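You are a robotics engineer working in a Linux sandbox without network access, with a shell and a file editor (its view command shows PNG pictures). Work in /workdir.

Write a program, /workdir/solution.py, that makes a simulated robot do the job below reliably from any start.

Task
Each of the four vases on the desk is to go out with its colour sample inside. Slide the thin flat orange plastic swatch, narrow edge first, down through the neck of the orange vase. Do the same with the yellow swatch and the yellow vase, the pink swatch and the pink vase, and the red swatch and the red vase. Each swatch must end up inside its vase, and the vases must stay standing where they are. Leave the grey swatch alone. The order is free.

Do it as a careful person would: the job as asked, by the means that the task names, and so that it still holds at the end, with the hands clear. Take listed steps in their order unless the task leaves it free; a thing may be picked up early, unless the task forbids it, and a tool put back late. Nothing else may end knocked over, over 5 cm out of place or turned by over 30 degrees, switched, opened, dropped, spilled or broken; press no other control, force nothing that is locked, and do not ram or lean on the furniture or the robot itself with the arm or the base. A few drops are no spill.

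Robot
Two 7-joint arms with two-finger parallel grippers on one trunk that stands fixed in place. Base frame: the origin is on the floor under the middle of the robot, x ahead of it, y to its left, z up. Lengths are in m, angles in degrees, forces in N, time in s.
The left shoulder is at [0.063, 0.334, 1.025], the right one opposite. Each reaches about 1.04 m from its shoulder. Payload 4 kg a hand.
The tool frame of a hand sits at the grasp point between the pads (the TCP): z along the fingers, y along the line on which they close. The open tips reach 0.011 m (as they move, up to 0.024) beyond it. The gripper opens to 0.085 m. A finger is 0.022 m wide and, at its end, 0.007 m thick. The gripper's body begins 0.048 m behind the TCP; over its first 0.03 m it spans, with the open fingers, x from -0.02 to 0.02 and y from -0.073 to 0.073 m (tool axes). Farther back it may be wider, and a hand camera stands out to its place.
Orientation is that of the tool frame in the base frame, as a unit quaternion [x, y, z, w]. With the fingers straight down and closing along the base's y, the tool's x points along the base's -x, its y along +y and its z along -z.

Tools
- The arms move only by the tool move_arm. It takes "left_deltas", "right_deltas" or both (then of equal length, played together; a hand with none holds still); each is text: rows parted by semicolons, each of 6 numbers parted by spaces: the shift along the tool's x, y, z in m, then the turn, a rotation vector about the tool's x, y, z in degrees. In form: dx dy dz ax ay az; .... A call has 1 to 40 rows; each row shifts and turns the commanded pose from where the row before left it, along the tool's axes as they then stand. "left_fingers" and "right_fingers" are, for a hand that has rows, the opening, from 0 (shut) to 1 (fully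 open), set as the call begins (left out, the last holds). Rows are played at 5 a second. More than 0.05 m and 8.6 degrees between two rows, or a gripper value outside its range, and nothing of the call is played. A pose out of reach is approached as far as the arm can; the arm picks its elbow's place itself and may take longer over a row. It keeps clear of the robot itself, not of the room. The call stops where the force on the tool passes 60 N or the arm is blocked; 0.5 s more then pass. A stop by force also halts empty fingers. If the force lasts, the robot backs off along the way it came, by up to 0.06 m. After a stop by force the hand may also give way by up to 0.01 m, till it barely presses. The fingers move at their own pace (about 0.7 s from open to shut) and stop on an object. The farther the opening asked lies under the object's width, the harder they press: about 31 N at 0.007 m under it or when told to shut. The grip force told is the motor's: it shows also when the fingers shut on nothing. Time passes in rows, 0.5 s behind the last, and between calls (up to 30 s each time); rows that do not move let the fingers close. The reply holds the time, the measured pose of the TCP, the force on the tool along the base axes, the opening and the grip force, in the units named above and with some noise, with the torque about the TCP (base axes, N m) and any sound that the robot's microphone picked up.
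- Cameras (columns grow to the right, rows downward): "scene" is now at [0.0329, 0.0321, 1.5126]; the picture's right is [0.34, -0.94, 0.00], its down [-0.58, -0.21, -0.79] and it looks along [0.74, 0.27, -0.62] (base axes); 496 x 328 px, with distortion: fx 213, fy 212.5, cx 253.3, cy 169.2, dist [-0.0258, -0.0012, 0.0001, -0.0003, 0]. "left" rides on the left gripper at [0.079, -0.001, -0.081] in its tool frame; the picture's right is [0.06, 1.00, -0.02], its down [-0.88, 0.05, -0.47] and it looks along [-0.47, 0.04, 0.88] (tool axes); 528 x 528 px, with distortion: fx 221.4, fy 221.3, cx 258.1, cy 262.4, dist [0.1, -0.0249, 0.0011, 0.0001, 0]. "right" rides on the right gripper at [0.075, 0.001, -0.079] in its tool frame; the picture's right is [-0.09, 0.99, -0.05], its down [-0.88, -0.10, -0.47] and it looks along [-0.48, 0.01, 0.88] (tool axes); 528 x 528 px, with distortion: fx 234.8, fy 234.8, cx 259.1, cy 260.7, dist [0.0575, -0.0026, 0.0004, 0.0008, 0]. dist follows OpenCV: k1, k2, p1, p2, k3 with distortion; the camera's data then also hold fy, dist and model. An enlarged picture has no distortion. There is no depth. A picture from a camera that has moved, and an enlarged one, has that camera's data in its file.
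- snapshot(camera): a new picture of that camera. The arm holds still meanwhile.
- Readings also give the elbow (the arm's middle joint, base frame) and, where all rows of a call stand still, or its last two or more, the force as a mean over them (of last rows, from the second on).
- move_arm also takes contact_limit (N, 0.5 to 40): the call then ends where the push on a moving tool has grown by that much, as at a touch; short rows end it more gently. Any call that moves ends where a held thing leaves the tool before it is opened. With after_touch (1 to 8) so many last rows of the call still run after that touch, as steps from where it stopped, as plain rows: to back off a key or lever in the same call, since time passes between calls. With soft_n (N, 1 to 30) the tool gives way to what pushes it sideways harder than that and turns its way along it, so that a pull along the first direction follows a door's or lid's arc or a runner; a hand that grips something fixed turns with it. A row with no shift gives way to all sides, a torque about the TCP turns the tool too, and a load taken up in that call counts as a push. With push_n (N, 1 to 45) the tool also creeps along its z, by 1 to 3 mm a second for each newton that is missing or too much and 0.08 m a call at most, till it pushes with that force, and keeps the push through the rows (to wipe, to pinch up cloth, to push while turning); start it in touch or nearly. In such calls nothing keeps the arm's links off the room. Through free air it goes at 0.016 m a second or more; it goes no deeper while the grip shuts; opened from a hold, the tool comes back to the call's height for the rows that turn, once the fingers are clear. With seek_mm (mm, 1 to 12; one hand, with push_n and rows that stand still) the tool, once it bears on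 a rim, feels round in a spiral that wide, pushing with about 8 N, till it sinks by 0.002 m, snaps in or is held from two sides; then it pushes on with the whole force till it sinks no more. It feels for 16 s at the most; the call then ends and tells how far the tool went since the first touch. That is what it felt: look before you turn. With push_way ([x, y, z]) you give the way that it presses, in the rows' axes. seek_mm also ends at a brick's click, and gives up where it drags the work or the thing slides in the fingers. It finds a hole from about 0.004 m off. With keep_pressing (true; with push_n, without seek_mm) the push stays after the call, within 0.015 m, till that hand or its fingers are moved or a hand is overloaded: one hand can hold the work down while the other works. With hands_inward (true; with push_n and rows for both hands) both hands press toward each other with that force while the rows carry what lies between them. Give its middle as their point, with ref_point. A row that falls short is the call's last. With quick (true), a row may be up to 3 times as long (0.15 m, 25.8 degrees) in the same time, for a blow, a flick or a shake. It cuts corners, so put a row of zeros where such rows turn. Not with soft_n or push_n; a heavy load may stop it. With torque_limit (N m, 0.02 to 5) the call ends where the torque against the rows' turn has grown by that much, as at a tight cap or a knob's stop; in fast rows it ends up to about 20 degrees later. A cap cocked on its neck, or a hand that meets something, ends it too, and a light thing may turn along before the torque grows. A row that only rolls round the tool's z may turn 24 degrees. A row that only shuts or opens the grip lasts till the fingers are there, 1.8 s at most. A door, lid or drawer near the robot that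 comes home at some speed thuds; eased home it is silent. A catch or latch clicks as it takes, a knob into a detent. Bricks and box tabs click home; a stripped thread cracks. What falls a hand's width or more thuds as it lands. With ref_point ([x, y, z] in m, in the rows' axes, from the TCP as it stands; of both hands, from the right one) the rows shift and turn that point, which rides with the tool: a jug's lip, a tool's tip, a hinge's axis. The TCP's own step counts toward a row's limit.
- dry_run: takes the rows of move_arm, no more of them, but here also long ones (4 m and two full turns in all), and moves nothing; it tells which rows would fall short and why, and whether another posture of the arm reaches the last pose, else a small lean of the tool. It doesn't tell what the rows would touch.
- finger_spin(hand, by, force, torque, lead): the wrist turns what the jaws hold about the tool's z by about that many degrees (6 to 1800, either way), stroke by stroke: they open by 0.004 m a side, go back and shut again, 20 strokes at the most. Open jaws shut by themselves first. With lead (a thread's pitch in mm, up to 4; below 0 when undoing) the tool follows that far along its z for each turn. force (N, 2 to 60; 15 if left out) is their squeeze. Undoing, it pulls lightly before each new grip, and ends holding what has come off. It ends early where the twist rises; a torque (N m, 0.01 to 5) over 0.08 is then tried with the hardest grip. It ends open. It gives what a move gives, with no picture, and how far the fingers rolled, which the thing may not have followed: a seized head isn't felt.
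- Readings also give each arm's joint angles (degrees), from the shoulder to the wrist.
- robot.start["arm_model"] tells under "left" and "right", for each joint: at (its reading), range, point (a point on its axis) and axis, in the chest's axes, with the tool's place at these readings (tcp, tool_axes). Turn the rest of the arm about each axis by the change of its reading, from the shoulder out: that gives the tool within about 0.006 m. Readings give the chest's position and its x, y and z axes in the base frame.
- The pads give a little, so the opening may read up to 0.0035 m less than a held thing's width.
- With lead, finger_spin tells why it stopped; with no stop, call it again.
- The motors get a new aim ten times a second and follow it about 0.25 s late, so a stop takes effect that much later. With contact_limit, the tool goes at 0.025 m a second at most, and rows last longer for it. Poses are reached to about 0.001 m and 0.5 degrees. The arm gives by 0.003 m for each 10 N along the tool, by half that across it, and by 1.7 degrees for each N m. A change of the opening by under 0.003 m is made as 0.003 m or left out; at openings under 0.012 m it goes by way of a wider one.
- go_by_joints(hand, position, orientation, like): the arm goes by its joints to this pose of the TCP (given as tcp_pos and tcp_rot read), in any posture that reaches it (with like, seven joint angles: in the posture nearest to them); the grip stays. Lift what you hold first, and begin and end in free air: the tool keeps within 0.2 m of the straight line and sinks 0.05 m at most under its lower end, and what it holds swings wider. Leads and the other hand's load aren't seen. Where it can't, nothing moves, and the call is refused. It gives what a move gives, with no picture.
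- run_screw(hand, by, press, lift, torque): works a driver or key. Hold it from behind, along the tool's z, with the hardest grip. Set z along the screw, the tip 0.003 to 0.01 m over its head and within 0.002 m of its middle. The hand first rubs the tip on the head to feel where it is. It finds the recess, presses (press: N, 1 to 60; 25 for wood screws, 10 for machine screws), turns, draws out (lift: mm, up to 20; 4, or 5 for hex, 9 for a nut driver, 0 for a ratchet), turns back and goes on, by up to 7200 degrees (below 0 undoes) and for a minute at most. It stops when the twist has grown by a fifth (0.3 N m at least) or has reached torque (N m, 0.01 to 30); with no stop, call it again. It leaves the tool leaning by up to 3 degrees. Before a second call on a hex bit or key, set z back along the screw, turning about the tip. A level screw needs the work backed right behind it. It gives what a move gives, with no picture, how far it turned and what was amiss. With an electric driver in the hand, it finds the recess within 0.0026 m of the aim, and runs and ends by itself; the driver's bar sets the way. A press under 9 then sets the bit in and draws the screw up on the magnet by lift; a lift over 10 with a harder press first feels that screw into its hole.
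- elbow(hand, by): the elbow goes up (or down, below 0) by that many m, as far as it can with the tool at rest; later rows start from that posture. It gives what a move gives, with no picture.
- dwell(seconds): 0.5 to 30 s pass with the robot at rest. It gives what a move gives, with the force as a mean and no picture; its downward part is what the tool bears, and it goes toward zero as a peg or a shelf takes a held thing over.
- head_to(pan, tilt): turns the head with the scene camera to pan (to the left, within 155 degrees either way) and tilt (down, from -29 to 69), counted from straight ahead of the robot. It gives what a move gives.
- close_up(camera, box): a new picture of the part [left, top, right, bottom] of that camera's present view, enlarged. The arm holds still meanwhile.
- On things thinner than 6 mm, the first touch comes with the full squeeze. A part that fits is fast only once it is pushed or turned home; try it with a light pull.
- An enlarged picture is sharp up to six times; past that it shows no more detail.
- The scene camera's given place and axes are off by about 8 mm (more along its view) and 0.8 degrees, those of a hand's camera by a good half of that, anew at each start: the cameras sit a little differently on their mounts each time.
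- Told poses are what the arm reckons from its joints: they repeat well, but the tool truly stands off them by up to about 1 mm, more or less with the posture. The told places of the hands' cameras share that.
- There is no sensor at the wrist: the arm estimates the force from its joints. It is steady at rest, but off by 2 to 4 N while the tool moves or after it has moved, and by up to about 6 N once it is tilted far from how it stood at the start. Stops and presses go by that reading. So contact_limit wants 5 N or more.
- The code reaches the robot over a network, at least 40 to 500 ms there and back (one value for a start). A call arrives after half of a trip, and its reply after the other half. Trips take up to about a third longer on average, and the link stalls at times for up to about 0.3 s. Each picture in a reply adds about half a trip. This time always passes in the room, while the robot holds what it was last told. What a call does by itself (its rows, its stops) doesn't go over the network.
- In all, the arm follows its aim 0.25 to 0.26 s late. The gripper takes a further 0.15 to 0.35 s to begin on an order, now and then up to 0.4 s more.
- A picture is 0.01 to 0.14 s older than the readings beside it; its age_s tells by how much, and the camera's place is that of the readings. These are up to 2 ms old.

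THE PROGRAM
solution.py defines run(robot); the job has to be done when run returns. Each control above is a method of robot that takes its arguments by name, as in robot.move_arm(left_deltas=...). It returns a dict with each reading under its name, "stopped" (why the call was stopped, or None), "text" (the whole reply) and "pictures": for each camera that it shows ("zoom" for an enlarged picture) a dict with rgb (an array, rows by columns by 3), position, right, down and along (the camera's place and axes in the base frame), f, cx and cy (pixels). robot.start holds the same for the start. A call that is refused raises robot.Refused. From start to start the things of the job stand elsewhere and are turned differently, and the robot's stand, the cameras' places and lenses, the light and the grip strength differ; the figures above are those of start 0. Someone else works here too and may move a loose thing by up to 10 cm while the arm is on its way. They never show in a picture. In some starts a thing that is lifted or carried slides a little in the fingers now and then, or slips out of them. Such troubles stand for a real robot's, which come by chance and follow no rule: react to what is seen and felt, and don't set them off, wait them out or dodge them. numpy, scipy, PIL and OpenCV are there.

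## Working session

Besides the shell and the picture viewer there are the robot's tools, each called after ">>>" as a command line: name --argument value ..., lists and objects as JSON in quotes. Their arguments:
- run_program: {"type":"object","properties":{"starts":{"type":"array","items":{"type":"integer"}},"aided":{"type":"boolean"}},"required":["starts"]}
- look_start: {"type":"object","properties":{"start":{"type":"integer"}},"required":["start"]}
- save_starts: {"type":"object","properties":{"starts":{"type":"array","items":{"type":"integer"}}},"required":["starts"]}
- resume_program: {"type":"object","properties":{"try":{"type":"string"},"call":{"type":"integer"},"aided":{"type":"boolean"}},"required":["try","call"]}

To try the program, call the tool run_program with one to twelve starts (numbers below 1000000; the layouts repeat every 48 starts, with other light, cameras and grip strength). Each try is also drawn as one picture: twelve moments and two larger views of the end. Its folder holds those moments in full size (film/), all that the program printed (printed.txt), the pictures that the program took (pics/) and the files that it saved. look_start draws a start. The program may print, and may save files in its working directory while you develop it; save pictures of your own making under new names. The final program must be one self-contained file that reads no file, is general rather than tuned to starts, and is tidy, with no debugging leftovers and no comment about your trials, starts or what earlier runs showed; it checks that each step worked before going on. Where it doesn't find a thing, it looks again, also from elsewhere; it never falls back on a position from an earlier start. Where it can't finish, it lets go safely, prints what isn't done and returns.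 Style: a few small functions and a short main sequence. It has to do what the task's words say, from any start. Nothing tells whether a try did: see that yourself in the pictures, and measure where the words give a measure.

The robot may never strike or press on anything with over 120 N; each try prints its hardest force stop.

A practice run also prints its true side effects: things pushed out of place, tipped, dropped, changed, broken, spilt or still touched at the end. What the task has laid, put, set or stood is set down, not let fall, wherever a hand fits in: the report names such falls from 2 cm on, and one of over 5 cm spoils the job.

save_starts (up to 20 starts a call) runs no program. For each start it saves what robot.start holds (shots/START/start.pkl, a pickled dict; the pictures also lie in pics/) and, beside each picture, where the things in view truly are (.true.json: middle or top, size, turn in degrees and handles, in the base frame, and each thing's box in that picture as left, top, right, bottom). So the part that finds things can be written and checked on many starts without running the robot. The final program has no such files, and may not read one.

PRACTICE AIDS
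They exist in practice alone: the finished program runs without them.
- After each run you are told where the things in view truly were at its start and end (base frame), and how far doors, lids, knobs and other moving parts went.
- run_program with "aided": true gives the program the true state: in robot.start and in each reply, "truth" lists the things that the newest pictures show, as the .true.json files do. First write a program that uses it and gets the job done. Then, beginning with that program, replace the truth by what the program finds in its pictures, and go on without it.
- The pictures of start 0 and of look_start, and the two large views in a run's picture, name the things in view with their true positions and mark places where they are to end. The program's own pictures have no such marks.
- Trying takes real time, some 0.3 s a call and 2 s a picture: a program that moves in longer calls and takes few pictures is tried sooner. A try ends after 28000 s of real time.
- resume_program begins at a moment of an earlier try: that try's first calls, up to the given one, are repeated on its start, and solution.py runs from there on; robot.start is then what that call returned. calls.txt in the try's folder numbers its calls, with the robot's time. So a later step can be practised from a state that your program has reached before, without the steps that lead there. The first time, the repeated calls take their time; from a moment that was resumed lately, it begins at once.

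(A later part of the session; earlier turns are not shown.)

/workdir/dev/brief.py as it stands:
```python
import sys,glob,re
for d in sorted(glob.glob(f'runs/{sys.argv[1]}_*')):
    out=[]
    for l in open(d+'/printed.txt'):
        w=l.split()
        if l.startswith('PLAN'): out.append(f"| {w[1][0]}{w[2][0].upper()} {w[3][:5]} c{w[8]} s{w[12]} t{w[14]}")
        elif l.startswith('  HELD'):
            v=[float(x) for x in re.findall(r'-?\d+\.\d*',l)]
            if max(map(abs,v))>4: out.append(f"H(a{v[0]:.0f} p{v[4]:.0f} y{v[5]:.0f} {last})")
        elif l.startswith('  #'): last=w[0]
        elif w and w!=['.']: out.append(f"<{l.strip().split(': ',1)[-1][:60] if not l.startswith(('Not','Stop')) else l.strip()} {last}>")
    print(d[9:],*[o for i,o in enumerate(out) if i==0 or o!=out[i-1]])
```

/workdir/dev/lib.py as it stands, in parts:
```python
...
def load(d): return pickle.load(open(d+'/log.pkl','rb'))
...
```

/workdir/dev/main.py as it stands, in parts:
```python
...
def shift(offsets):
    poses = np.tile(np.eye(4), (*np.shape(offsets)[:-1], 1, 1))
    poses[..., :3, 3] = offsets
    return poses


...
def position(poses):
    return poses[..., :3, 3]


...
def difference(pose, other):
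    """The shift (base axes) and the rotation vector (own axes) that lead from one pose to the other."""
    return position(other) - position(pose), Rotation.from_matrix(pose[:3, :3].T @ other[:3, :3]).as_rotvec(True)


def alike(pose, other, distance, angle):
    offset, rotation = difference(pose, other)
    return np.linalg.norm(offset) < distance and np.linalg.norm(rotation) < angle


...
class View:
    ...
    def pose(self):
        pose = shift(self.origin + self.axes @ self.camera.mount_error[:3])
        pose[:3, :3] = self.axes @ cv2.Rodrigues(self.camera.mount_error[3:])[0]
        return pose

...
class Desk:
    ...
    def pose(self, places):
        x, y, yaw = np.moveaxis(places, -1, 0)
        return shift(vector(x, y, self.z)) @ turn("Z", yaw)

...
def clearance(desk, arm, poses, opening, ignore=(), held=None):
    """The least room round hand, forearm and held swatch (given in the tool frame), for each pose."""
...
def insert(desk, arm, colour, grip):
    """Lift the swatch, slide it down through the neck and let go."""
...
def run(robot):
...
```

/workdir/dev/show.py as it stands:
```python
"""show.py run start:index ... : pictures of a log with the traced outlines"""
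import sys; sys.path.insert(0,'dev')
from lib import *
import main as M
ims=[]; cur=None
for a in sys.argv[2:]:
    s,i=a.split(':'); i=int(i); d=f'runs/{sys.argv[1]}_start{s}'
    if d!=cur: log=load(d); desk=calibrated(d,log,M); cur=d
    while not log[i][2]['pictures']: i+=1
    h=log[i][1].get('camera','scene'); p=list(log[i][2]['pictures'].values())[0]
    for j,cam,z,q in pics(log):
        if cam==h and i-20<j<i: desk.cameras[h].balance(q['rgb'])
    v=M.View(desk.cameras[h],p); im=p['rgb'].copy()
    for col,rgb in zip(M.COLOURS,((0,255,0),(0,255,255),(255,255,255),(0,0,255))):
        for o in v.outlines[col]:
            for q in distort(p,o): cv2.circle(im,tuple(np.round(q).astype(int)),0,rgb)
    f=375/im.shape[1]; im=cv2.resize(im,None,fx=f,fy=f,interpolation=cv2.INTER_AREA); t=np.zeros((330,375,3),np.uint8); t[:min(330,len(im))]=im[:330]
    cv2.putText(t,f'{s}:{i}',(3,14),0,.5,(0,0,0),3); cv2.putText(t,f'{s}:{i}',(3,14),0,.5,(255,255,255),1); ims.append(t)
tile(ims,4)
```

```bash
cd /workdir && sed -n 760,1200p dev/main.py
```

```text
    for heading, tilt, roll, ahead in ((30, 30, -40, 0), (-30, 30, 40, 0), (0, 22, 0, 0.05)):
        tool = leaning(heading, tilt, roll)
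        sight, camera = transform(tool, np.array([(-0.25, 0, 1), HAND_CAMERA]))
        pose = shift(np.r_[spot[0] + ahead, spot[1], desk.z] + sight * 0.42 / sight[2] - camera) @ tool
        try:
            travel(desk, arm, arm.raised(pose, 0)[None])
        except Setback:
            continue
        yield desk.view(arm.hand)


def overview(desk, arms):
    """Find the vases, and with them the desk's height, from afar; gives the views that showed them."""
    for arm in arms:
        arm.unwind()
    park(desk, *arms)
    for ahead, pan in ((0, 0), (-0.08, 10), (0.05, -10)):
        desk.robot.head_to(pan=pan, tilt=45)
        for arm in arms:
            arm.follow(shift([ahead, 0, 0]) @ arm.home)
        views = [desk.view(name) for name in desk.cameras]
        sightings = desk.find_vases(views)
        if len(desk.places) >= 3:
            desk.adjust(sightings)
            return views
    raise Setback("the vases were not found")


def survey(desk, arms):
    """Measure the desk and the things on it, from afar and then closely from several sides."""
    views = overview(desk, arms)
    sightings = [seen for view in views for seen in desk.read(view)]
    desk.measure_top(views)
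    for offset in SEARCH_OFFSETS:
        for arm in arms:
            own = sorted(desk.places.values(), key=lambda place: -arm.side * place[1])[:len(desk.places) // 2]
            for view in views_of(desk, arm, np.mean(own, 0)[:2] + offset):
                sightings += desk.read(view)
            park(desk, arm)
        if all(thing in desk.places for thing in itertools.product(COLOURS, SHAPES)):
            break
    desk.adjust(sightings)
    desk.measure_top(views[1:])


def search(desk, arm, colour):
    """Look for a swatch on the desk: from where the hand is, round the spot under it, and farther off."""
    swatch = (colour, "swatch")
    desk.places.pop(swatch, None)
    if swatch in desk.look("scene", arm.hand):
        return
    spots = [desk.places[colour, "vase"]] if colour in desk.inserted else position(arm.aim)[:2] + SEARCH_OFFSETS
    for spot in spots:
        for view in views_of(desk, arm, spot):
            if any(seen.thing == swatch for seen in desk.read(view)):
                return


def approach(desk, arm, colour, grip):
    """Come down over the swatch, looking again on the way; gives the grip as the last look corrects it."""
    swatch = (colour, "swatch")
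    travel(desk, arm, descents(desk, arm, grip.pose)[:1])
    for height in (0.035, 0.01):
        before = desk.places[swatch]
        if swatch not in desk.look("scene", arm.hand) and height < 0.02 and grip.opening:
            raise Setback("the swatch is not where it was")
        now = np.r_[desk.places[swatch][:2], before[2] + wrap(desk.places[swatch][2] - before[2], 180)]
        pose = desk.pose(now) @ np.linalg.inv(desk.pose(before)) @ grip.pose
        way = np.linspace(shift(position(arm.aim - pose)) @ pose, pose, 7)
        if not alike(pose, grip.pose, 0.012, 8) or clearance(desk, arm, way, grip.opening, [swatch]).min() < 0:
            raise Setback("things have moved")
        grip = grip._replace(pose=pose)
        arm.set_jaws(grip.opening)
        arm.move(pose + (way[0] - pose) * height / position(way[0] - pose)[2], step=height / 1.5)
    return grip


def feel_for_desk(arm, grip):
    """Sink till the fingers touch, then rise so far that they will be just clear at the grip's width."""
    arm.move(shift(0.008 * UP) @ grip.pose)
    if not arm.touch_down(0.03):
        raise Setback("the desk was not felt")
    rise = closing_sink(grip.pose, arm.reading("grip_width"), grip.width) + 0.0006
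    arm.move(shift((position(arm.aim - grip.pose)[2] + rise) * UP) @ grip.pose)


def pinch(desk, arm, colour, grip):
    arm.set_jaws(grip.width - 0.009)
    if not arm.holds():
        raise Setback("the fingers missed the swatch")
    desk.inserted.discard(colour)


def slide_swatch(desk, arm, colour, grip, press, stroke):
    pressing = shift(-press * UP) @ arm.aim
    if not arm.follow(pressing, shift(stroke) @ pressing, step=0.005, contact_limit=18):
        raise Setback("the swatch could not be slid all the way")


def shift_swatch(desk, arm, colour, grip, handy_for):
    """Carry the swatch to just over a place where an arm can grip it at its end."""
    pinch(desk, arm, colour, grip)
    desk.look(arm.hand)
    cost, path = plan_shift(desk, arm, colour, grip, *handy_places(desk, handy_for, colour))
    if np.isinf(cost):
        raise Setback("there is no way to a handy place")
    arm.move(*path, step=0.02)


def held_pose(desk, arm, view, colour, taken):
    """The held swatch's pose in the tool frame: as it was taken, but slid and turned as the hand's camera shows."""
    def moved(along, across, pitch, yaw):
        return taken @ shift(pivot) @ turn("YZ", pitch, yaw) @ shift([along, across, 0] - pivot)

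    tool, pivot = arm.pose(), vector(END * LENGTH * desk.scale, 0, 0)
    half = arm.reading("grip_width") / 2
    pads = [transform(tool, vector(*grid((-PAD_WIDTH / 2, PAD_WIDTH / 2), (side * half, side * (half + 0.01)),
                                         (-0.03, tip_reach(2 * half))))) for side in (-1, 1)]
    outline = np.vstack([np.empty((0, 2)), *view.outlines[colour]])
    foreign = pads + desk.shape("vase", desk.pose(desk.places[colour, "vase"]))
    outline = outline[(view.misfit(foreign, outline) > 5) & (view.misfit(desk.shape("swatch", tool @ taken), outline) < 30)]
    values, _, share = view.fit(lambda values: desk.shape("swatch", tool @ moved(*values)), np.zeros(4),
                                (0.005, 0.002, 3, 3), outline)
    return moved(*values * [1, 0, 1, 1]) if share > 0.35 else taken


def line_up(desk, arm, colour, taken):
    """Bring the swatch over its vase, where the hand's camera shows both; gives the way in from there."""
    held = taken
    paths, costs = entries(desk, arm, colour, held)
    for _ in range(3):
        side = travel(desk, arm, paths[:, 0], costs, held)
        desk.look("scene")
        view = desk.view(arm.hand)
        in_sight = any(seen.thing == (colour, "vase") for seen in desk.read(view))
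        held = held_pose(desk, arm, view, colour, taken)
        paths, costs = entries(desk, arm, colour, held)
        if in_sight and np.isfinite(costs[side]) and alike(arm.aim, paths[side, 0], 0.03, 20):
            return paths[side]
    raise Setback("the swatch could not be lined up with the vase")


def insert(desk, arm, colour, grip):
    """Lift the swatch, slide it down through the neck and let go."""
    vase, taken = (colour, "vase"), as_held(desk, colour, grip)
    pinch(desk, arm, colour, grip)
    del desk.places[colour, "swatch"]
    arm.move(descents(desk, arm, arm.aim)[0])
    for _ in range(3):
        _, over_mouth, _, in_neck = line_up(desk, arm, colour, taken)
        target = desk.places[vase]
        arm.move(over_mouth, step=0.015)
        entered = arm.follow(in_neck, step=0.004, contact_limit=7)
        desk.look("scene", arm.hand)
        if entered and apart(desk.places[vase], target) < 0.01:
            arm.set_jaws(grip.width + 0.012)
        arm.move(shift(0.02 * UP) @ over_mouth, step=0.02)
        if not arm.holds():
            return
    raise Setback("the swatch did not go into the neck")


def withdraw(desk, arm, grip):
    """Set down what is still held, from high up where it was taken, and rise clear with open fingers."""
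    if arm.holds() and position(arm.aim - grip.pose)[2] > 0.04:
        down = descents(desk, arm, grip.pose)
        arm.follow(*arm.raised(arm.sweeps(down[:1])[0], desk.rim_z() + 0.15), down[0], down[-2])
    if arm.holds():
        arm.touch_down(0.05)
        arm.follow(shift(0.0005 * UP) @ arm.aim)
        arm.set_jaws(grip.width + 0.014)
    arm.follow(descents(desk, arm, arm.aim)[0])
    arm.set_jaws(FULL_OPENING)


def handle(desk, arms, colour):
    """Insert a swatch or else move it to a better place, and see whether and where it is left on the desk."""
    _, arm, grip, action = make_plan(desk, arms, colour)
    park(desk, *(other for other in arms if other is not arm))
    desk.tried.append(grip.pose)
    try:
        grip = approach(desk, arm, colour, grip)
        feel_for_desk(arm, grip)
        action(desk, arm, colour, grip)
    finally:
        if position(arm.aim)[2] > desk.rim_z() and apart(position(arm.aim), desk.places[colour, "vase"]) < 0.04:
            desk.inserted.add(colour)
        withdraw(desk, arm, grip)
        search(desk, arm, colour)


def run(robot):
    desk, arms = Desk(robot), [Arm(robot, "left"), Arm(robot, "right")]
    try:
        survey(desk, arms)
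        for _, colour, _ in itertools.product(range(ROUNDS), COLOURS, range(GRIPS_IN_A_ROW)):
            if (colour, "swatch") in desk.places and (colour, "vase") in desk.places:
                try:
                    handle(desk, arms, colour)
                except Setback as setback:
                    print(f"{colour}: {setback}")
        park(desk, *arms)
    except (Setback, robot.Refused) as trouble:
        print(f"Stopped: {trouble}")
    left = [colour for colour in COLOURS if colour not in desk.inserted or (colour, "swatch") in desk.places]
    print(f"Not in their vases: {', '.join(left)}" if left else "All four swatches are in their vases.")
```

```bash
cd /workdir && export OMP_NUM_THREADS=1 && ls runs | tail -12; cat dev/ctx.py; cat dev/rec.py; python3 dev/brief.py 012
```

```text
011_start14
011_start2
011_start4
011_start5
012_start1
012_start13
012_start14
012_start18
012_start2
012_start22
012_start4
012_start5
"""ctx.py run start regex before : log lines before matches"""
import sys,re
L=open(f'runs/{sys.argv[1]}_start{sys.argv[2]}/printed.txt').read().split('\n')
for i,l in enumerate(L):
    if re.search(sys.argv[3],l):
        for x in L[max(0,i-int(sys.argv[4])):i+1]: print(re.sub(r' +',' ',x.replace('move_arm','').replace(', ',','))[:190])
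        print()

# ---- DEV RECORDER
import pickle as _pickle, time as _time
class _Rec:
    def __init__(s, robot):
        s.r = robot; s.start = robot.start; s.Refused = robot.Refused; s.log = [('start', {}, s.plain(robot.start))]
    def plain(s, r):
        return {a: (b if a != 'pictures' else {c: dict(p) for c, p in b.items()}) for a, b in r.items()}
    def __getattr__(s, name):
        def f(**k):
            try:
                r = getattr(s.r, name)(**k)
            except s.Refused as e:
                print('REFUSED', name, str(e)[:200]); raise
            s.log.append((name, k, s.plain(r)))
            hand = k.get('hand') or ('left' if 'left_deltas' in k else 'right' if 'right_deltas' in k else None)
            if hand and 'time' in r:
                extra = [l for l in r['text'].split('\n') if not l.startswith(('left_', 'right_', 'chest', 'head', 'time')) and 'joints allow' not in l]
                print(f'  #{len(s.log)-1} t={r["time"]} {name} {hand[0]}', r[hand+'_tcp_pos'], np.round(r[hand+'_joint angles']).astype(int), 'w', r[hand+'_grip_width'], 'F', r[hand+'_force'],
                      'n', len(k.get(hand+'_deltas','').split(';')), r['stopped'] or '', extra or '')
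            return r
        return f
_run = run
def run(robot):
    rec = _Rec(robot)
    try:
        _run(rec)
    finally:
        _pickle.dump(rec.log, open('log.pkl', 'wb'))
        print(' '*2600+'.')

_held_pose = held_pose
def held_pose(desk, arm, view, colour, taken):
    h = _held_pose(desk, arm, view, colour, taken)
    o, a = difference(np.eye(4), np.linalg.inv(taken) @ h)
    print('  HELD', colour, 'tilt', round(np.degrees(np.arcsin(taken[2, 0]))), np.round(o * 1e3, 1), np.round(a, 1))
    return h
_make_plan = make_plan
def make_plan(desk, arms, colour):
    cost, arm, g, action = p = _make_plan(desk, arms, colour)
    e = euler(g.pose[:3, :3]); pl = desk.places[colour, 'swatch']
    print('PLAN', colour, arm.hand, getattr(action, 'func', action).__name__, *np.round(pl[:2], 3), round(wrap(pl[2], 180)), 'cost', round(float(cost), 1), 'heading', round(e[0]), 'skew', round(wrap(e[0] - pl[2], 180)), 'tilt', round(180 - e[1]) * (1 if abs(e[2]) > 90 else -1))
    return p
start1 | pL shift c3.9 s20 t30 | pL inser c0.3 s0 t30 H(a1 p5 y0 #59) | rL inser c0.3 s0 t30 | oR inser c0.6 s0 t15 | yR shift c3.8 s0 t21 | yR inser c0.6 s0 t15 <the swatch slipped out #182> | yR shift c9.9 s0 t9 | yR inser c2.3 s0 t15 H(a0 p7 y0 #221) <All four swatches are in their vases. #240>
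start13 | pL inser c0.4 s0 t20 | rL inser c0.4 s0 t20 H(a0 p5 y2 #70) | oR inser c0.3 s0 t25 | yR inser c0.3 s0 t30 <the swatch is not where it was #131> | yR inser c0.4 s0 t35 H(a-1 p-5 y1 #148) <All four swatches are in their vases. #167>
start14 | pL inser c0.5 s0 t20 | rL slide c17.9 s-24 t20 | rL slide c18.0 s7 t40 | rL inser c4.9 s0 t30 | oR shift c3.7 s0 t24 | oR inser c0.3 s0 t30 | yR shift c7.3 s0 t12 | yR inser c0.5 s0 t25 <the swatch slipped out #216> | yR inser c4.1 s0 t15 H(a-0 p6 y-0 #233) <All four swatches are in their vases. #252>
start18 | pL shift c4.3 s20 t30 <the fingers missed the swatch #37> | pL inser c5.3 s0 t25 H(a0 p4 y1 #54) | rL shift c8.3 s-20 t27 | rL inser c1.1 s0 t20 | oR inser c2.4 s0 t15 | yR slide c9.7 s1 t20 | yR shift c6.8 s-10 t15 | yR inser c2.0 s0 t30 <All four swatches are in their vases. #234>
start2 | pL shift c6.0 s90 t30 <there is no way to a handy place #41> | pL shift c6.9 s40 t39 <the fingers missed the swatch #58> | pL shift c8.0 s50 t27 <the fingers missed the swatch #75> | pL shift c8.4 s-50 t33 <the fingers missed the swatch #92> | rL inser c3.3 s0 t15 H(a-0 p8 y2 #109) | oR inser c0.3 s0 t30 | yR inser c0.8 s0 t15 | pL shift c6.6 s90 t27 | pL inser c0.3 s0 t30 H(a2 p7 y1 #232) <All four swatches are in their vases. #251>
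start22 | pL inser c0.4 s0 t30 | rL shift c3.7 s0 t21 | rL inser c0.6 s0 t15 | oR shift c4.1 s-10 t27 | oR inser c1.3 s0 t20 | yR slide c8.9 s38 t30 | yR inser c4.3 s0 t15 <things have moved #192> | yR shift c5.0 s20 t33 | yR inser c0.3 s0 t30 <All four swatches are in their vases. #250>
start4 | pL shift c8.1 s-50 t30 <the fingers missed the swatch #37> | pL slide c8.0 s-71 t25 | pL shift c7.3 s90 t36 | pL inser c0.3 s0 t30 | rL shift c8.4 s0 t18 | rL inser c0.7 s0 t15 | oR inser c0.8 s0 t15 <the arm fell short (out of reach) #178> | oR inser c3.9 s0 t15 | yR inser c0.5 s0 t35 H(a1 p7 y-0 #228) <All four swatches are in their vases. #247>
start5 | pL inser c1.8 s0 t25 | rL slide c19.7 s47 t35 | rL slide c19.9 s32 t25 | rL slide c21.5 s17 t25 | rL slide c22.3 s32 t25 | oR inser c0.3 s0 t25 <the swatch slipped out #140> | oR slide c10.4 s-81 t25 | oR shift c5.9 s0 t6 | oR inser c1.8 s0 t20 | yR shift c5.0 s0 t12 | yR inser c0.6 s0 t15 H(a1 p5 y-0 #251) | rL slide c22.1 s32 t20 | rL shift c16.1 s-20 t27 <the fingers missed the swatch #302> | rL shift c11.6 s0 t27 | rL inser c0.3 s0 t25 H(a2 p8 y-1 #341) <All four swatches are in their vases. #360>
```

```bash
cd /workdir && cat dev/lib.py | head -80; cat dev/mock.py | head -150
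```

```text
import pickle,glob,numpy as np,cv2
COL=['orange','yellow','pink','red']
def load(d): return pickle.load(open(d+'/log.pkl','rb'))
def truth(log):
    for n,k,r in log:
        t=r.get('truth') or []
        if len(t)>=8 and all(('vase' in x['name'])==(i%2==1) for i,x in enumerate(t[:8])):
            return {(COL[i//2],'vase' if i%2 else 'swatch'):x for i,x in enumerate(t[:8])}
def pics(log,start=False):
    for i,(n,k,r) in enumerate(log):
        if i or start:
            for c,p in r['pictures'].items(): yield i,k.get('camera',c),c=='zoom',p
def proj(c,P):
    d=np.atleast_2d(P)-c['position']; R=np.array([c['right'],c['down'],c['along']])
    K=np.array([[c['f'],0,c['cx']],[0,c.get('fy',c['f']),c['cy']],[0,0,1]])
    return cv2.projectPoints(d@R.T,np.zeros(3),np.zeros(3),K,np.array(c.get('dist',np.zeros(5)),float))[0][:,0]
import os
def calibrated(d,log,M):
    f=d+'/desk.pkl'
    if not os.path.exists(f):
        desk=M.Desk(None)
        V=[M.View(desk.cameras[cam],p) for i,cam,zoom,p in list(pics(log))[:9]]
        S=desk.find_vases(V[:3]); desk.adjust(S)
        desk.adjust(sum([desk.read(v) for v in V],[])); desk.measure_top(V[1:3])
        pickle.dump(dict(z=desk.z,scale=desk.scale,places=desk.places,mat=desk.mat,top=desk.top,keep_out=desk.keep_out,cams={k:(c.mount_error,c.wood) for k,c in desk.cameras.items()}),open(f,'wb'))
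    s=pickle.load(open(f,'rb')); desk=M.Desk(None)
    for k,(e,w) in s.pop('cams').items(): desk.cameras[k].mount_error=e; desk.cameras[k].wood=w
    desk.__dict__.update(s); return desk
def distort(p,px):
    K=np.array([[p['f'],0,p['cx']],[0,p.get('fy',p['f']),p['cy']],[0,0,1]])
    return cv2.projectPoints(np.c_[px/p['f'],np.ones(len(px))],np.zeros(3),np.zeros(3),K,np.array(p.get('dist',np.zeros(5)),float))[0][:,0]
def tile(ims,cols,out='/tmp/m.png'):
    ims=list(ims)+[np.zeros_like(ims[0])]*(-len(ims)%cols)
    cv2.imwrite(out,np.vstack([np.hstack(ims[k:k+cols]) for k in range(0,len(ims),cols)])[:,:,::-1])
"""Kinematic mock: checks logic and planning with perfect sight."""
import sys,time,pickle,copy; sys.path.insert(0,'dev')
import numpy as np, main as M
from scipy.spatial.transform import Rotation as Ro
np.set_printoptions(suppress=True, linewidth=200, precision=3)
class Refused(Exception): pass
class Robot:
    Refused=Refused
    def __init__(s,d,rng,pmove=0,pslip=0,verbose=False):
        s.d=d; s.start=dict(d['start']); s.places=copy.deepcopy(d['places']); s.rng=rng; s.pmove=pmove; s.pslip=pslip; s.v=verbose
        s.st={k:v for k,v in s.start.items()}; s.st['stopped']=None
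        s.arms={h:M.Arm(s,h) for h in('left','right')}
        s.pose={h:a.pose() for h,a in s.arms.items()}
        s.where=''; s.held=None; s.inside=set(); s.t=0; s.events=[]; s.minroom=1; s.grips=[]
        s.desk=M.Desk(None); s.desk.z=d['z']; s.desk.scale=d['scale']; s.desk.places=s.places
    def disturb(s):
        if s.rng.random()<s.pmove:
            keys=[k for k in s.places if k[0] not in s.inside]; k=keys[s.rng.integers(len(keys))]
            for _ in range(30):
                a=s.rng.uniform(0,6.28); p=s.places[k]+np.r_[s.rng.uniform(.03,.1)*np.array([np.cos(a),np.sin(a)]),s.rng.uniform(-30,30)]
                if all(np.linalg.norm(p[:2]-o[:2])>.085*s.d['scale'] for kk,o in s.places.items() if kk!=k) and p[0]<.97 and p[0]>.55: s.places[k]=p; s.events.append('mv'); break
    def reply(s,h,q=None):
        a=s.arms[h]; P=s.pose[h]
        if q is None:
            q=a.joints(P)
        s.st.update({h+'_tcp_pos':M.position(P).tolist(),h+'_tcp_rot':Ro.from_matrix(P[:3,:3]).as_quat().tolist(),h+'_joint angles':list(q)})
        return dict(s.st)
    def head_to(s,**k): return dict(s.st)
    def dwell(s,seconds): s.t+=seconds; return dict(s.st)
    def slip(s,h):
        if s.held and s.held[0]==h and s.rng.random()<s.pslip:
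            s.events.append('slip'); s.release(h); s.st[h+'_finger_force']=0; s.st[h+'_grip_width']-=.009
    def go_by_joints(s,hand,position,orientation,like):
        P=M.shift(position); P[:3,:3]=Ro.from_quat(orientation).as_matrix()
        s.t+=1+abs(np.array(like)-s.st[hand+'_joint angles']).max()/40
        s.pose[hand]=P; s.st['stopped']=None; s.disturb(); s.slip(hand)
        if s.v: print('   swing',hand,np.array(position),np.round(like))
        return s.reply(hand,like)
    def release(s,h):
        _,c,H=s.held; s.held=None; W=s.pose[h]@H
        if W[2,0]>.5: W=W@M.turn('Z',180)
        low=M.position(W@M.shift([.035*s.d['scale'],0,0]))
        if W[2,0]<-.9 and np.linalg.norm(low[:2]-s.places[c,'vase'][:2])<.008: s.inside.add(c); s.events.append('in')
        else:
            s.places[c,'swatch']=np.r_[M.position(W)[:2],np.degrees(np.arctan2(W[1,0],W[0,0]))]
            if M.position(W)[2]>s.d['z']+.02:
                s.events.append('FALL')
                while any(np.linalg.norm(s.places[c,'swatch'][:2]-o[:2])<.07*s.d['scale'] for k,o in s.places.items() if k[1]=='vase'): s.places[c,'swatch']+=s.rng.normal(0,1,3)*[.01,.01,50]
    def move_arm(s,contact_limit=None,**k):
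        h='left' if 'left_deltas' in k else 'right'; a=s.arms[h]; s.st['stopped']=None
        if h+'_fingers' in k:
            w=k[h+'_fingers']*.085; assert 0<=w<=.0851
            if s.held and s.held[0]==h and w>s.st[h+'_grip_width']: s.release(h)
            s.st[h+'_finger_force']=0; old=s.st[h+'_grip_width']; s.st[h+'_grip_width']=w
            for (c,kind),p in list(s.places.items()):
                H=np.linalg.inv(s.pose[h])@s.desk.pose(p)
                if kind=='swatch' and np.linalg.norm(M.position(H))<.05 and w<old-.005 and M.position(s.pose[h])[2]<s.d['z']+.032:
                    s.held=(h,c,H); s.st[h+'_finger_force']=30; s.st[h+'_grip_width']=w+.009; del s.places[c,kind]
                    s.grips.append(c[0]+str(round(np.degrees(np.arcsin(min(1,abs(H[1,0])))))))
        rows=[np.array(r.split(),float) for r in k[h+'_deltas'].split(';')]; assert len(rows)<=40
        pushed=0
        for r in rows:
            assert np.linalg.norm(r[:3])<=.05 and np.linalg.norm(r[3:])<=8.6,r
            D=M.shift(r[:3]); D[:3,:3]=Ro.from_rotvec(r[3:],True).as_matrix(); P=s.pose[h]@D; s.t+=.2
            if np.linalg.norm(a.links(P)[1]-a.shoulder)>a.upper+a.fore+.0005: s.events.append('REACH'); break
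            w=s.st[h+'_grip_width']; low=M.transform(P,M.vector([-.011,.011],0,M.tip_reach(w)))[:,2].min()
            floor=s.d['z']
            if w<.002 and low<s.d['z']+.006:
                tips=M.transform(P,M.vector([-.011,.011],0,M.tip_reach(w))); tip=tips[np.argmin(tips[:,2])]
                for t in s.places:
                    if t[1]=='swatch' and s.desk.off_swatch(s.places[t],tip[None])[0]<.008:
                        s.places[t]=s.places[t]+M.position(P-s.pose[h])*[1,1,0]
                        if s.desk.off_swatch(s.places[t],tip[None])[0]<.001: floor+=.004
                        if not pushed and np.linalg.norm(M.position(P-s.pose[h])[:2])>.002: s.grips.append(t[0][0]+'P'); pushed=1
            s.pose[h]=P
            ign=[t for t in s.places if t[1]=='swatch' or (t[0] in s.inside or (s.held and t[0]==s.held[1])) and M.position(P)[2]>s.desk.rim_z()]
            room=M.clearance(s.desk,a,P,w,ign)
            if room<min(s.minroom,-.002):
                import traceback
                s.where=[f.name for f in traceback.extract_stack()[-6:-2]],M.position(P),M.euler(P[:3,:3]).round(),[t for t in s.places if M.clearance(s.desk,a,P,w,ign+[t])>room]
            s.minroom=min(s.minroom,room)
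            if (a.limits-abs(a.joints(P))).min()<1 and s.t>20 and 'LIMIT' not in s.events: s.events.append('LIMIT')
            if low<floor-(.0002 if (contact_limit or 0)<10 and floor==s.d['z'] or contact_limit==6 else .004):
                if not contact_limit: s.events.append('HIT')
                s.pose[h]=M.shift([0,0,floor-low])@P; s.st['stopped']='contact'; break
        s.t+=.7
        if len(rows)>3 and not contact_limit: s.slip(h)
        if len(rows)>12 and not contact_limit and s.t>60 and M.position(s.pose[h])[2]>s.desk.rim_z()+.07: s.disturb()
        if s.v: print('   move',h,M.position(s.pose[h]),len(rows),k.get(h+'_fingers',''),s.st['stopped'] or '')
        return s.reply(h)
class V:
    def __init__(s,name,cam): s.name=name; s.camera=cam; s.origin=np.zeros(3)
Base=M.Base0=M.Desk
class Desk(Base):
    def view(s,name,*a,**k): s.robot.t+=.8; return V(name,s.cameras[name])
    def read(s,view):
        out=[]
        for k,p in s.robot.places.items():
            if view.name=='scene' and k[1]=='swatch': continue
            if view.name!='scene':
                P=s.robot.pose[view.name]
                if np.linalg.norm(M.position(P)[:2]-p[:2])>.12+1.2*(M.position(P)[2]-s.z): continue
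            s.places[k]=p.copy(); out.append(M.Sighting(view,k,p.copy(),None,1))
        return out
    def find_vases(s,views): s.z=s.robot.d['z']; s.scale=s.robot.d['scale']; return s.read(views[0])
    def adjust(s,_): pass
    def measure_top(s,views):
        th=np.array([p[:2] for p in s.places.values()]); s.mat=s.robot.d['mat']; s.top=np.vstack([th,s.mat]); s.keep_out=s.mat[np.argmax(s.mat@(-1,1))]+M.TALL_THINGS
def held_pose(desk,arm,view,colour,expected):
    if not arm.robot.held: return expected
    H=arm.robot.held[2]
    return H if H[:3,0]@expected[:3,0]>0 else H@M.turn('Z',180)
def trial(d,seed,**k):
    M.Desk=Base; r=Robot(d,np.random.default_rng(seed),**k); M.Desk=Desk; M.held_pose=held_pose
    msgs=[]; M.print=lambda *a: (msgs.append(' '.join(map(str,a))), r.v and print(*a))
    t0=time.time(); M.run(r)
    return r,msgs,time.time()-t0
if __name__=='__main__':
    D=pickle.load(open('dev/desks.pkl','rb'))
    mode=sys.argv[1]; seeds=eval(sys.argv[2]); starts=eval(sys.argv[3]) if len(sys.argv)>3 else list(D); n=ok=0
    for seed in seeds:
        for s in starts:
            d=copy.deepcopy(D[s]); rng=np.random.default_rng(seed*100+s)
            P=d['places']; sc=d['scale']; D0=M.Base0(None); D0.scale=sc
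            if seed:
                for k in P:
                    for _ in range(99):
                        p=np.r_[P[k][:2]+rng.uniform(-.025,.025,2),rng.uniform(0,180)]
                        if all(M.apart(p,o)>{'vv':.13,'ss':.075}.get(k[1][0]+j[1][0],.095)*max(sc,1) for j,o in P.items() if j!=k) and p[0]<.91 and (k[1]=='vase' or abs(M.outside(d['mat'],p[:2]))>.03): P[k]=p; break
            if 'n' in mode:
                for c in M.COLOURS:
                    for _ in range(999):
                        a=rng.uniform(0,6.28); p=np.r_[P[c,'vase'][:2]+rng.uniform(.04,.09)*np.array([np.cos(a),np.sin(a)]),rng.uniform(0,180)]
                        if all(D0.off_swatch(p,np.array([[*o[:2],0]]))[0]>(.029 if j[1]=='vase' else .04)*sc for j,o in P.items() if j!=(c,'swatch')): P[c,'swatch']=p; break
            r,msgs,cpu=trial(d,seed*100+s,pmove=.08*('m' in mode),pslip=.05*('s' in mode),verbose='v' in mode)
            n+=1; ok+=len(r.inside)==4
            if 'q' not in mode or len(r.inside)<4 or r.minroom<0 or {'HIT','REACH','LIMIT'}&set(r.events):
                print(seed,s,len(r.inside),'t',round(r.t),'cpu',round(cpu),'room',round(r.minroom*1e3),*r.grips,'|',' '.join(x for x in r.events if x!='in'),list(dict.fromkeys(msgs[:-1])),r.where,flush=True)
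    print(ok,'of',n)
```

```bash
cd /workdir && export OMP_NUM_THREADS=1 && python3 dev/ctx.py 012 4 "fell short" 14; python3 dev/ctx.py 012 2 "no way to" 12; python3 dev/ctx.py 012 2 "missed" 7 | head -30
```

```text
 #157 t=313.7 l [0.7297,0.3117,0.8969] [62 77 68 94 29 18 68] w 0.0407 F [-0.4,0.8,2.5] n 2 
 #158 t=315.6 l [0.7298,0.3126,0.8971] [62 77 68 94 29 18 68] w 0.0851 F [-0.8,0.7,3.5] n 2 
 #161 t=325.5 l [0.6009,0.2702,1.0145] [ 67 47 92 97 -46 57 -41] w 0.0851 F [0.5,1.4,1.6] n 37 
 #163 t=332.2 l [0.6008,0.3949,1.0149] [ 8 23 38 96 -48 58 120] w 0.0851 F [0.5,0.5,0.1] n 25 
 #165 t=336.4 l [0.6957,0.3318,1.01] [ 31 40 60 76 -45 63 30] w 0.0851 F [-0.2,0.7,1.0] n 13 
PLAN orange right insert 0.837 -0.217 5 cost 0.8 heading 5 skew 0 tilt 15
 #167 t=340.6 l [0.5006,0.3511,1.1808] [ 42 -16 47 107 -9 43 30] w 0.0851 F [-0.1,1.5,1.0] n 13 
 #168 t=345.1 r [0.8158,-0.2176,0.8934] [ 12 63 15 32 -14 72 1] w 0.0851 F [-0.1,-0.1,1.7] n 19 
 #171 t=348.6 r [0.8158,-0.2174,0.8941] [ 12 63 15 32 -14 72 1] w 0.0439 F [-0.4,0.2,1.6] n 2 
 #172 t=350.9 r [0.8145,-0.2147,0.7527] [ 13 70 14 43 -14 54 2] w 0.0439 F [-0.3,0.1,0.6] n 8 
 #175 t=353.5 r [0.8145,-0.2149,0.7528] [ 13 70 14 43 -14 54 2] w 0.0439 F [-0.2,0.1,0.7] n 2 
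 #176 t=355.2 r [0.8137,-0.2147,0.728] [ 14 72 15 43 -17 52 3] w 0.0439 F [0.2,1.2,1.7] n 5 
 #177 t=357.2 r [0.8139,-0.2153,0.8968] [ 13 62 16 33 -14 71 1] w 0.0439 F [-0.4,1.1,0.1] n 6 
 #178 t=358.9 r [0.8138,-0.215,0.8967] [ 13 62 16 33 -14 71 1] w 0.0851 F [-0.5,1.0,0.0] n 2 
orange: the arm fell short (out of reach)

 #27 t=84.0 l [0.877,0.2164,0.7662] [ 10 68 8 49 -13 33 8] w 0.0805 F [-0.5,1.7,0.4] n 8 
 #30 t=86.9 l [0.8771,0.2165,0.7665] [ 10 68 8 49 -13 33 8] w 0.0805 F [-0.7,1.8,0.1] n 2 
 #31 t=88.7 l [0.8779,0.2168,0.7418] [ 10 71 7 49 -13 31 8] w 0.0805 F [-0.8,1.0,0.1] n 5 
 #32 t=89.9 l [0.878,0.217,0.7396] [ 10 71 7 49 -13 31 8] w 0.0805 F [-0.6,0.5,-0.3] n 2 
 #33 t=93.4 l [0.8782,0.217,0.7293] [ 10 72 7 49 -13 30 9] w 0.0805 F [-0.2,1.2,1.0] n 22 stopped in row 14 (left hand): the force on the tool changed by as much as was asked; the commanded 
 #34 t=94.5 l [0.8766,0.2149,0.7344] [ 10 71 7 49 -13 30 9] w 0.0805 F [0.0,1.0,-1.1] n 2 
 #35 t=96.6 l [0.8765,0.2152,0.7345] [ 10 71 7 49 -13 30 9] w 0.064 F [0.1,0.5,-1.3] n 2 
 #37 t=99.5 l [0.877,0.2148,0.7345] [ 10 71 7 49 -12 30 8] w 0.064 F [0.0,1.3,-1.3] n 35 stopped in row 5 (left hand): the force on the tool changed by as much as was asked; the commanded po
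 #38 t=100.7 l [0.8758,0.2151,0.7346] [ 10 71 7 49 -12 30 9] w 0.064 F [0.0,0.7,-1.7] n 2 
 #39 t=102.5 l [0.8759,0.2151,0.7347] [ 10 71 7 49 -12 30 9] w 0.0783 F [0.3,0.9,-2.2] n 2 
 #40 t=104.5 l [0.8761,0.2147,0.9104] [ 10 59 9 42 -10 49 6] w 0.078 F [-0.3,1.3,0.1] n 6 
 #41 t=106.1 l [0.876,0.2147,0.9096] [ 10 59 9 42 -10 49 6] w 0.0853 F [0.1,1.5,0.4] n 2 
pink: there is no way to a handy place

 #52 t=123.1 l [0.8723,0.223,0.7456] [ -8 83 -20 25 -19 58 76] w 0.0699 F [0.0,-0.2,0.1] n 5 
 #53 t=124.3 l [0.8732,0.223,0.7442] [ -8 84 -20 24 -19 58 76] w 0.0699 F [0.6,0.5,-0.5] n 2 
 #54 t=127.6 l [0.8735,0.2236,0.7326] [ -8 85 -20 23 -19 58 77] w 0.0705 F [-1.2,3.3,1.3] n 22 stopped in row 13 (left hand): the force on the tool changed by as much as was asked; the comma
 #55 t=128.8 l [0.8728,0.2232,0.7388] [ -8 84 -20 24 -19 58 77] w 0.0699 F [-0.5,2.4,-0.5] n 2 
 #56 t=134.8 l [0.8735,0.2228,0.7435] [ -8 84 -20 25 -19 57 76] w 0.0197 F [-1.5,1.8,3.7] n 2 
 #57 t=136.8 l [0.8604,0.2217,0.9095] [ -9 69 -19 27 -18 67 68] w 0.0189 F [-0.5,0.9,-0.4] n 6 
 #58 t=139.0 l [0.8604,0.2216,0.9088] [ -9 69 -19 27 -18 67 68] w 0.0853 F [-0.1,1.0,-0.3] n 2 
pink: the fingers missed the swatch

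 #69 t=154.9 l [0.8742,0.2169,0.7464] [ -1 78 -9 29 -12 53 49] w 0.0853 F [1.2,0.9,1.2] n 5 
 #70 t=156.1 l [0.8745,0.2157,0.7444] [ 0 78 -9 29 -12 53 49] w 0.0853 F [0.2,1.7,0.5] n 2 
 #71 t=160.4 l [0.8762,0.2164,0.7277] [ -1 80 -9 28 -12 53 49] w 0.0853 F [-1.3,0.8,0.5] n 22 stopped in row 18 (left hand): the force on the tool changed by as much as was asked; the comman
 #72 t=161.7 l [0.8743,0.216,0.7399] [ 0 78 -9 29 -12 53 49] w 0.0853 F [0.4,2.4,-1.3] n 2 
 #73 t=163.7 l [0.8751,0.2145,0.7442] [ 0 78 -9 29 -12 53 49] w 0.0189 F [0.0,1.5,1.8] n 2 
 #74 t=165.6 l [0.8583,0.2158,0.9098] [ 0 66 -8 27 -10 67 44] w 0.0184 F [-0.6,1.5,-0.5] n 6 
 #75 t=168.0 l [0.8582,0.2159,0.9095] [ 0 66 -8 27 -10 67 44] w 0.0853 F [-0.7,1.4,-0.7] n 2 
pink: the fingers missed the swatch

 #86 t=183.3 l [0.8734,0.2112,0.7468] [ 23 80 27 28 3 55 -61] w 0.0853 F [-1.4,0.5,0.1] n 5 
 #87 t=184.5 l [0.874,0.2113,0.7444] [ 23 81 27 27 2 56 -61] w 0.0853 F [-0.6,0.8,0.3] n 2 
 #88 t=188.4 l [0.8748,0.2112,0.7279] [ 23 82 27 26 2 55 -62] w 0.0853 F [-1.5,2.3,2.9] n 22 stopped in row 15 (left hand): the force on the tool changed by as much as was asked; the command
 #89 t=189.6 l [0.8743,0.2113,0.739] [ 23 82 27 26 2 56 -62] w 0.0853 F [-1.2,0.8,0.4] n 2 
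 #90 t=191.8 l [0.8751,0.2105,0.7435] [ 23 81 27 26 3 56 -62] w 0.0189 F [-1.3,0.6,4.2] n 2 
 #91 t=193.7 l [0.8586,0.2166,0.9094] [ 23 67 26 28 3 67 -55] w 0.0181 F [-0.7,0.9,-0.4] n 6 
 #92 t=195.9 l [0.8587,0.2161,0.9086] [ 23 67 26 28 3 67 -56] w 0.0853 F [0.0,0.6,0.1] n 2 
pink: the fingers missed the swatch
```

```bash
cd /workdir && export OMP_NUM_THREADS=1 && cat > /tmp/a.py <<'E'
import sys; sys.path.insert(0,'dev')
import lib, numpy as np, main as M
np.set_printoptions(suppress=True,precision=4,linewidth=200)
L=lib.load('runs/012_start4')
for i in (168,171,172,175,176,177):
    n,k,r=L[i]
    rows=np.array([x.split() for x in k['right_deltas'].split(';')],float)
    print(i,rows.sum(0),r['right_tcp_pos'],r['right_tcp_rot'],r['stopped'])
print(L[176][2]['text'][-400:])
print([ (i,n) for i,(n,k,r) in enumerate(L[:170]) if 'right_deltas' in k or k.get('hand')=='right'])
L=lib.load('runs/012_start2')
print(L[54][2]['stopped']); print(L[56][2]['text'][-500:])
E
python3 /tmp/a.py; grep -n " r \[" runs/012_start4/printed.txt | head -12 | cut -c1-150
```

```text
168 [  0.162   -0.0238   0.4283  -6.0785 -29.0454  13.8489] [0.8158, -0.2176, 0.8934] [0.991, 0.046, 0.125, -0.007] None
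171 [0. 0. 0. 0. 0. 0.] [0.8158, -0.2174, 0.8941] [0.991, 0.045, 0.126, -0.007] None
172 [-0.037  -0.0019  0.1366  0.0902  0.     -0.3366] [0.8145, -0.2147, 0.7527] [0.991, 0.045, 0.126, -0.007] None
175 [0. 0. 0. 0. 0. 0.] [0.8145, -0.2149, 0.7528] [0.991, 0.045, 0.126, -0.007] None
176 [-0.0065 -0.0003  0.0241  0.      0.      0.    ] [0.8137, -0.2147, 0.728] [0.991, 0.045, 0.126, -0.007] None
177 [ 0.0422 -0.0004 -0.1632  0.      0.      0.    ] [0.8139, -0.2153, 0.8968] [0.991, 0.045, 0.126, -0.007] None
orce: [0.2, 1.2, 1.7]
right_torque: [-0.05, 0.09, -0.05]
right_grip_width: 0.0439
right_finger_force: 0.2
right_joint angles: [13.6, 71.7, 15.0, 43.3, -16.6, 51.9, 3.3]
right_elbow: [0.4499, -0.2409, 1.155]
right joints allow a turn about the tool's z of: [190.0, -190.0]
chest position: [-0.0, -0.0, 1.0249]
chest axes: [[1.0, 0.0, 0.0], [0.0, 1.0, 0.0], [0.0, 0.0, 1.0]]
head pan, tilt: [0.0, 45.1]
[(2, 'go_by_joints'), (5, 'move_arm'), (16, 'move_arm'), (18, 'move_arm'), (20, 'move_arm'), (22, 'move_arm'), (168, 'move_arm')]
stopped in row 13 (left hand): the force on the tool changed by as much as was asked; the commanded pose now lies on the row's line, as far along as the tool got
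t_tcp_rot: [0.912, 0.147, 0.378, -0.059]
right_force: [-0.3, 0.2, -2.4]
right_mean force: [-0.27, 0.08, -2.53]
right_torque: [0.07, -0.1, -0.01]
right_grip_width: 0.0853
right_finger_force: 0.0
right_joint angles: [-10.4, -9.0, 8.8, 106.7, -32.9, 49.0, 52.4]
right_elbow: [-0.005, -0.324, 1.44]
left joints allow a turn about the tool's z of: [100.0, -260.0]
chest position: [-0.0001, -0.0001, 1.0248]
chest axes: [[1.0, 0.0, 0.0002], [0.0, 1.0, 0.0], [-0.0002, 0.0, 1.0]]
head pan, tilt: [0.1, 45.1]
2:  #2 t=10.9 go_by_joints r [0.5001, -0.3501, 1.1802] [-23  -9  -2 107 -36  50  55] w 0.0851 F [0.6, 2.4, 1.0] n 1  
4:  #5 t=14.5 move_arm r [0.5001, -0.3499, 1.1801] [-23  -9  -2 106 -35  51  54] w 0.0851 F [1.1, 2.4, 1.3] n 2  
9:  #16 t=43.9 move_arm r [0.5975, -0.3066, 1.0442] [-12  16  -6  96 -22  46  90] w 0.0851 F [-0.3, 1.6, 1.7] n 13  
10:  #18 t=50.6 move_arm r [0.5969, -0.1819, 1.0442] [ 55  26  39  86   8  54 -95] w 0.0851 F [1.9, -0.6, -1.7] n 25  
11:  #20 t=55.3 move_arm r [0.6917, -0.2443, 1.0395] [15 31 11 71 -3 57 -6] w 0.0851 F [-0.5, -0.4, 0.1] n 13  
12:  #22 t=59.6 move_arm r [0.4994, -0.3499, 1.1795] [-11  -9   8 106 -33  50  52] w 0.0851 F [1.2, 1.1, 0.7] n 13  
116:  #168 t=345.1 move_arm r [0.8158, -0.2176, 0.8934] [ 12  63  15  32 -14  72   1] w 0.0851 F [-0.1, -0.1, 1.7] n 19  
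117:  #171 t=348.6 move_arm r [0.8158, -0.2174, 0.8941] [ 12  63  15  32 -14  72   1] w 0.0439 F [-0.4, 0.2, 1.6] n 2  
118:  #172 t=350.9 move_arm r [0.8145, -0.2147, 0.7527] [ 13  70  14  43 -14  54   2] w 0.0439 F [-0.3, 0.1, 0.6] n 8  
119:  #175 t=353.5 move_arm r [0.8145, -0.2149, 0.7528] [ 13  70  14  43 -14  54   2] w 0.0439 F [-0.2, 0.1, 0.7] n 2  
120:  #176 t=355.2 move_arm r [0.8137, -0.2147, 0.728] [ 14  72  15  43 -17  52   3] w 0.0439 F [0.2, 1.2, 1.7] n 5  
121:  #177 t=357.2 move_arm r [0.8139, -0.2153, 0.8968] [ 13  62  16  33 -14  71   1] w 0.0439 F [-0.4, 1.1, 0.1] n 6  
```

```bash
cd /workdir && export OMP_NUM_THREADS=1 && cat > dev/drift.py <<'E'
"""drift.py run : how far the measured pose is off the program's aim before touch-downs and insertions"""
import sys,glob; sys.path.insert(0,'dev')
import lib, numpy as np, main as M
from scipy.spatial.transform import Rotation as Ro
np.set_printoptions(suppress=True,precision=1,linewidth=200)
sync=len(sys.argv)>2
def P(r,h):
    p=M.shift(r[h+'_tcp_pos']); p[:3,:3]=Ro.from_quat(r[h+'_tcp_rot']).as_matrix(); return p
for d in sorted(glob.glob(f'runs/{sys.argv[1]}_start*')):
    L=lib.load(d); aim={h:P(L[0][2],h) for h in('left','right')}; err={}; out={6:[],7:[]}
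    for i,(n,k,r) in enumerate(L):
        if n=='go_by_joints': aim[k['hand']]=P(r,k['hand'])
        if n!='move_arm': continue
        h='left' if 'left_deltas' in k else 'right'; a=aim[h]
        if k.get('contact_limit') in out: out[k['contact_limit']].append(err[h])
        for row in np.array([x.split() for x in k[h+'_deltas'].split(';')],float):
            D=M.shift(row[:3]); D[:3,:3]=Ro.from_rotvec(row[3:],True).as_matrix(); a=a@D
        o,t=M.difference(a,P(r,h)); err[h]=f'{np.linalg.norm(o[:2])*1e3:.1f}/{o[2]*1e3:.1f}/{np.linalg.norm(t):.1f}'
        aim[h]=a if not sync and not r['stopped'] and M.alike(P(r,h),a,.005,2) else P(r,h)
    print(d[5:],'down',*out[6][:8],'| in',*out[7])
E
python3 dev/drift.py 012
```

```text
012_start1 down 1.6/0.8/0.2 0.9/-0.4/0.4 1.2/-0.0/0.3 0.6/-1.2/0.3 1.8/1.3/0.5 0.6/1.1/0.1 0.3/-0.4/0.4 0.9/-0.3/0.5 | in 0.3/1.3/0.4 0.3/0.5/0.2 0.8/0.1/0.4 0.9/-1.3/0.2
012_start13 down 1.5/0.8/0.3 0.5/-0.3/0.3 0.4/0.3/0.7 0.4/-0.4/0.5 | in 1.5/0.5/0.6 0.5/-0.8/0.2 1.2/-0.1/0.6 0.3/0.1/0.1
012_start14 down 0.4/-0.5/0.2 1.8/-0.1/0.1 0.8/-1.2/0.1 0.8/0.4/0.4 3.5/1.2/0.3 0.3/1.1/0.3 0.7/-0.7/0.2 1.6/0.2/0.2 | in 0.7/-0.5/0.1 0.9/0.3/0.4 0.8/0.1/0.2 0.8/0.6/0.3
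012_start18 down 2.6/0.4/0.2 0.1/-0.2/0.2 1.2/-1.0/0.3 1.4/0.2/0.5 0.8/-0.0/0.2 1.0/-1.6/0.3 0.2/-1.0/0.2 1.0/-0.9/0.4 | in 0.3/0.4/0.3 1.2/-0.4/0.1 0.7/-0.1/0.4 0.2/-1.2/0.3
012_start2 down 2.4/-0.1/0.3 0.1/-0.0/0.2 0.8/0.0/0.2 1.4/-0.6/0.2 0.8/-0.3/0.4 1.7/-0.7/0.3 1.6/-1.4/0.2 0.4/0.0/0.2 | in 0.8/-0.8/0.2 0.9/0.1/0.3 2.1/-0.5/0.4 1.5/0.7/0.2
012_start22 down 1.9/0.4/0.4 0.9/-1.7/0.1 1.3/-0.4/0.4 0.4/0.1/0.4 1.7/-0.8/0.4 0.4/-0.6/0.4 1.1/-0.3/0.5 0.6/-1.3/0.3 | in 0.3/0.3/0.3 1.4/0.4/0.1 1.1/-0.3/0.3 0.7/-0.3/0.1
012_start4 down 1.8/0.2/0.4 0.4/-0.4/0.3 0.5/-0.1/0.6 1.4/-3.5/0.5 0.7/-0.3/0.2 1.2/-0.8/0.3 0.1/-0.9/0.3 0.4/-1.0/0.2 | in 0.5/-0.2/0.3 1.3/-0.3/0.1 0.6/-0.9/0.4 1.6/-0.2/0.2
012_start5 down 2.3/0.8/0.1 1.9/-1.2/0.3 1.4/-0.6/0.1 0.8/-1.2/0.2 0.4/0.5/0.4 3.0/-1.7/0.4 0.8/0.0/0.1 0.4/0.2/0.2 | in 1.4/-1.6/0.4 1.6/-0.5/0.3 0.9/-0.4/0.1 1.4/-0.7/0.4
```

```bash
cd /workdir && export OMP_NUM_THREADS=1 && cat > dev/replay.py <<'E'
"""Replay the program against a log (works as long as it asks the same calls)."""
import sys; sys.path.insert(0,'dev')
import lib
class End(BaseException): pass
class Robot:
    class Refused(Exception): pass
    def __init__(s,d,last=10**9): s.L=lib.load(d); s.start=s.L[0][2]; s.i=0; s.last=last
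    def __getattr__(s,name):
        def f(**k):
            s.i+=1
            if s.i>s.last or s.i>=len(s.L): raise End
            assert s.L[s.i][0]==name,(s.i,name,s.L[s.i][0])
            return s.L[s.i][2]
        return f
E
cat > /tmp/a.py <<'E'
import sys; sys.path.insert(0,'dev')
import replay, numpy as np, main as M
np.set_printoptions(suppress=True,precision=3,linewidth=200)
R=replay.Robot('runs/012_start2',37)
ps=M.plan_shift
def plan_shift(desk,arm,colour,grip,places,costs):
    c,p=ps(desk,arm,colour,grip,places,costs)
    print(R.i,arm.hand,desk.places[colour,'swatch'],round(grip.cost,1),round(grip.width,3),np.isfinite(costs).sum(),c,M.position(p[-1]))
    if R.i>30:
        start=desk.places[colour,'swatch']; held=np.linalg.inv(grip.pose)@desk.pose(start)
        print(M.clearance(desk,arm,(M.shift(.015*M.UP)@grip.pose)[None],grip.width,[t for t in desk.places if t[1]=='swatch'],held))
        print({k:v for k,v in desk.places.items()})
    return c,p
M.plan_shift=plan_shift
try: M.run(R)
except replay.End: pass
E
python3 /tmp/a.py; python3 dev/show.py 012 2:36 2:29
```

```text
22 left [ 0.878  0.215 80.815] 0.0 0.064 223 inf [0.877 0.217 0.747]
22 left [ 0.878  0.215 80.815] 0.1 0.064 223 inf [0.878 0.216 0.746]
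22 left [ 0.878  0.215 80.815] 0.1 0.064 223 inf [0.878 0.215 0.746]
22 left [ 0.878  0.215 80.815] 0.9 0.064 223 6.27928924437264 [0.876 0.212 0.747]
22 left [ 0.878  0.215 80.815] 3.2 0.027 223 1.963672372610373 [0.928 0.216 0.751]
22 left [ 0.878  0.215 80.815] 3.5 0.064 223 2.2951534670416645 [0.875 0.212 0.747]
22 left [ 0.878  0.215 80.815] 3.5 0.027 223 2.698350943499436 [0.957 0.302 0.751]
22 left [ 0.878  0.215 80.815] 3.7 0.027 223 1.2876938317129536 [0.899 0.216 0.751]
22 left [ 0.878  0.215 80.815] 3.8 0.027 223 1.140172046351235 [0.901 0.217 0.752]
22 left [ 0.878  0.215 80.815] 4.4 0.027 223 4.382677720003148 [0.956 0.301 0.75 ]
22 left [ 0.878  0.215 80.815] 4.6 0.027 223 1.1414171989797202 [0.9   0.217 0.751]
22 left [ 0.878  0.215 80.815] 4.6 0.027 223 1.140172046351235 [0.903 0.217 0.752]
36 left [ 0.88   0.215 80.955] 0.9 0.064 219 inf [0.878 0.218 0.747]
[0.03]
{('pink', 'vase'): array([  0.725,   0.126, 113.565]), ('red', 'vase'): array([  0.732,   0.275, -20.242]), ('orange', 'vase'): array([  0.709,  -0.35 , 160.614]), ('yellow', 'vase'): array([ 0.59 , -0.088, 90.702]), ('pink', 'swatch'): array([ 0.88 ,  0.215, 80.955]), ('red', 'swatch'): array([  0.86 ,   0.307, 176.352]), ('orange', 'swatch'): array([  0.811,  -0.202, 156.678]), ('yellow', 'swatch'): array([ 0.811, -0.446,  7.721]), ('grey', 'swatch'): array([  0.864,  -0.012, 176.149])}
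```

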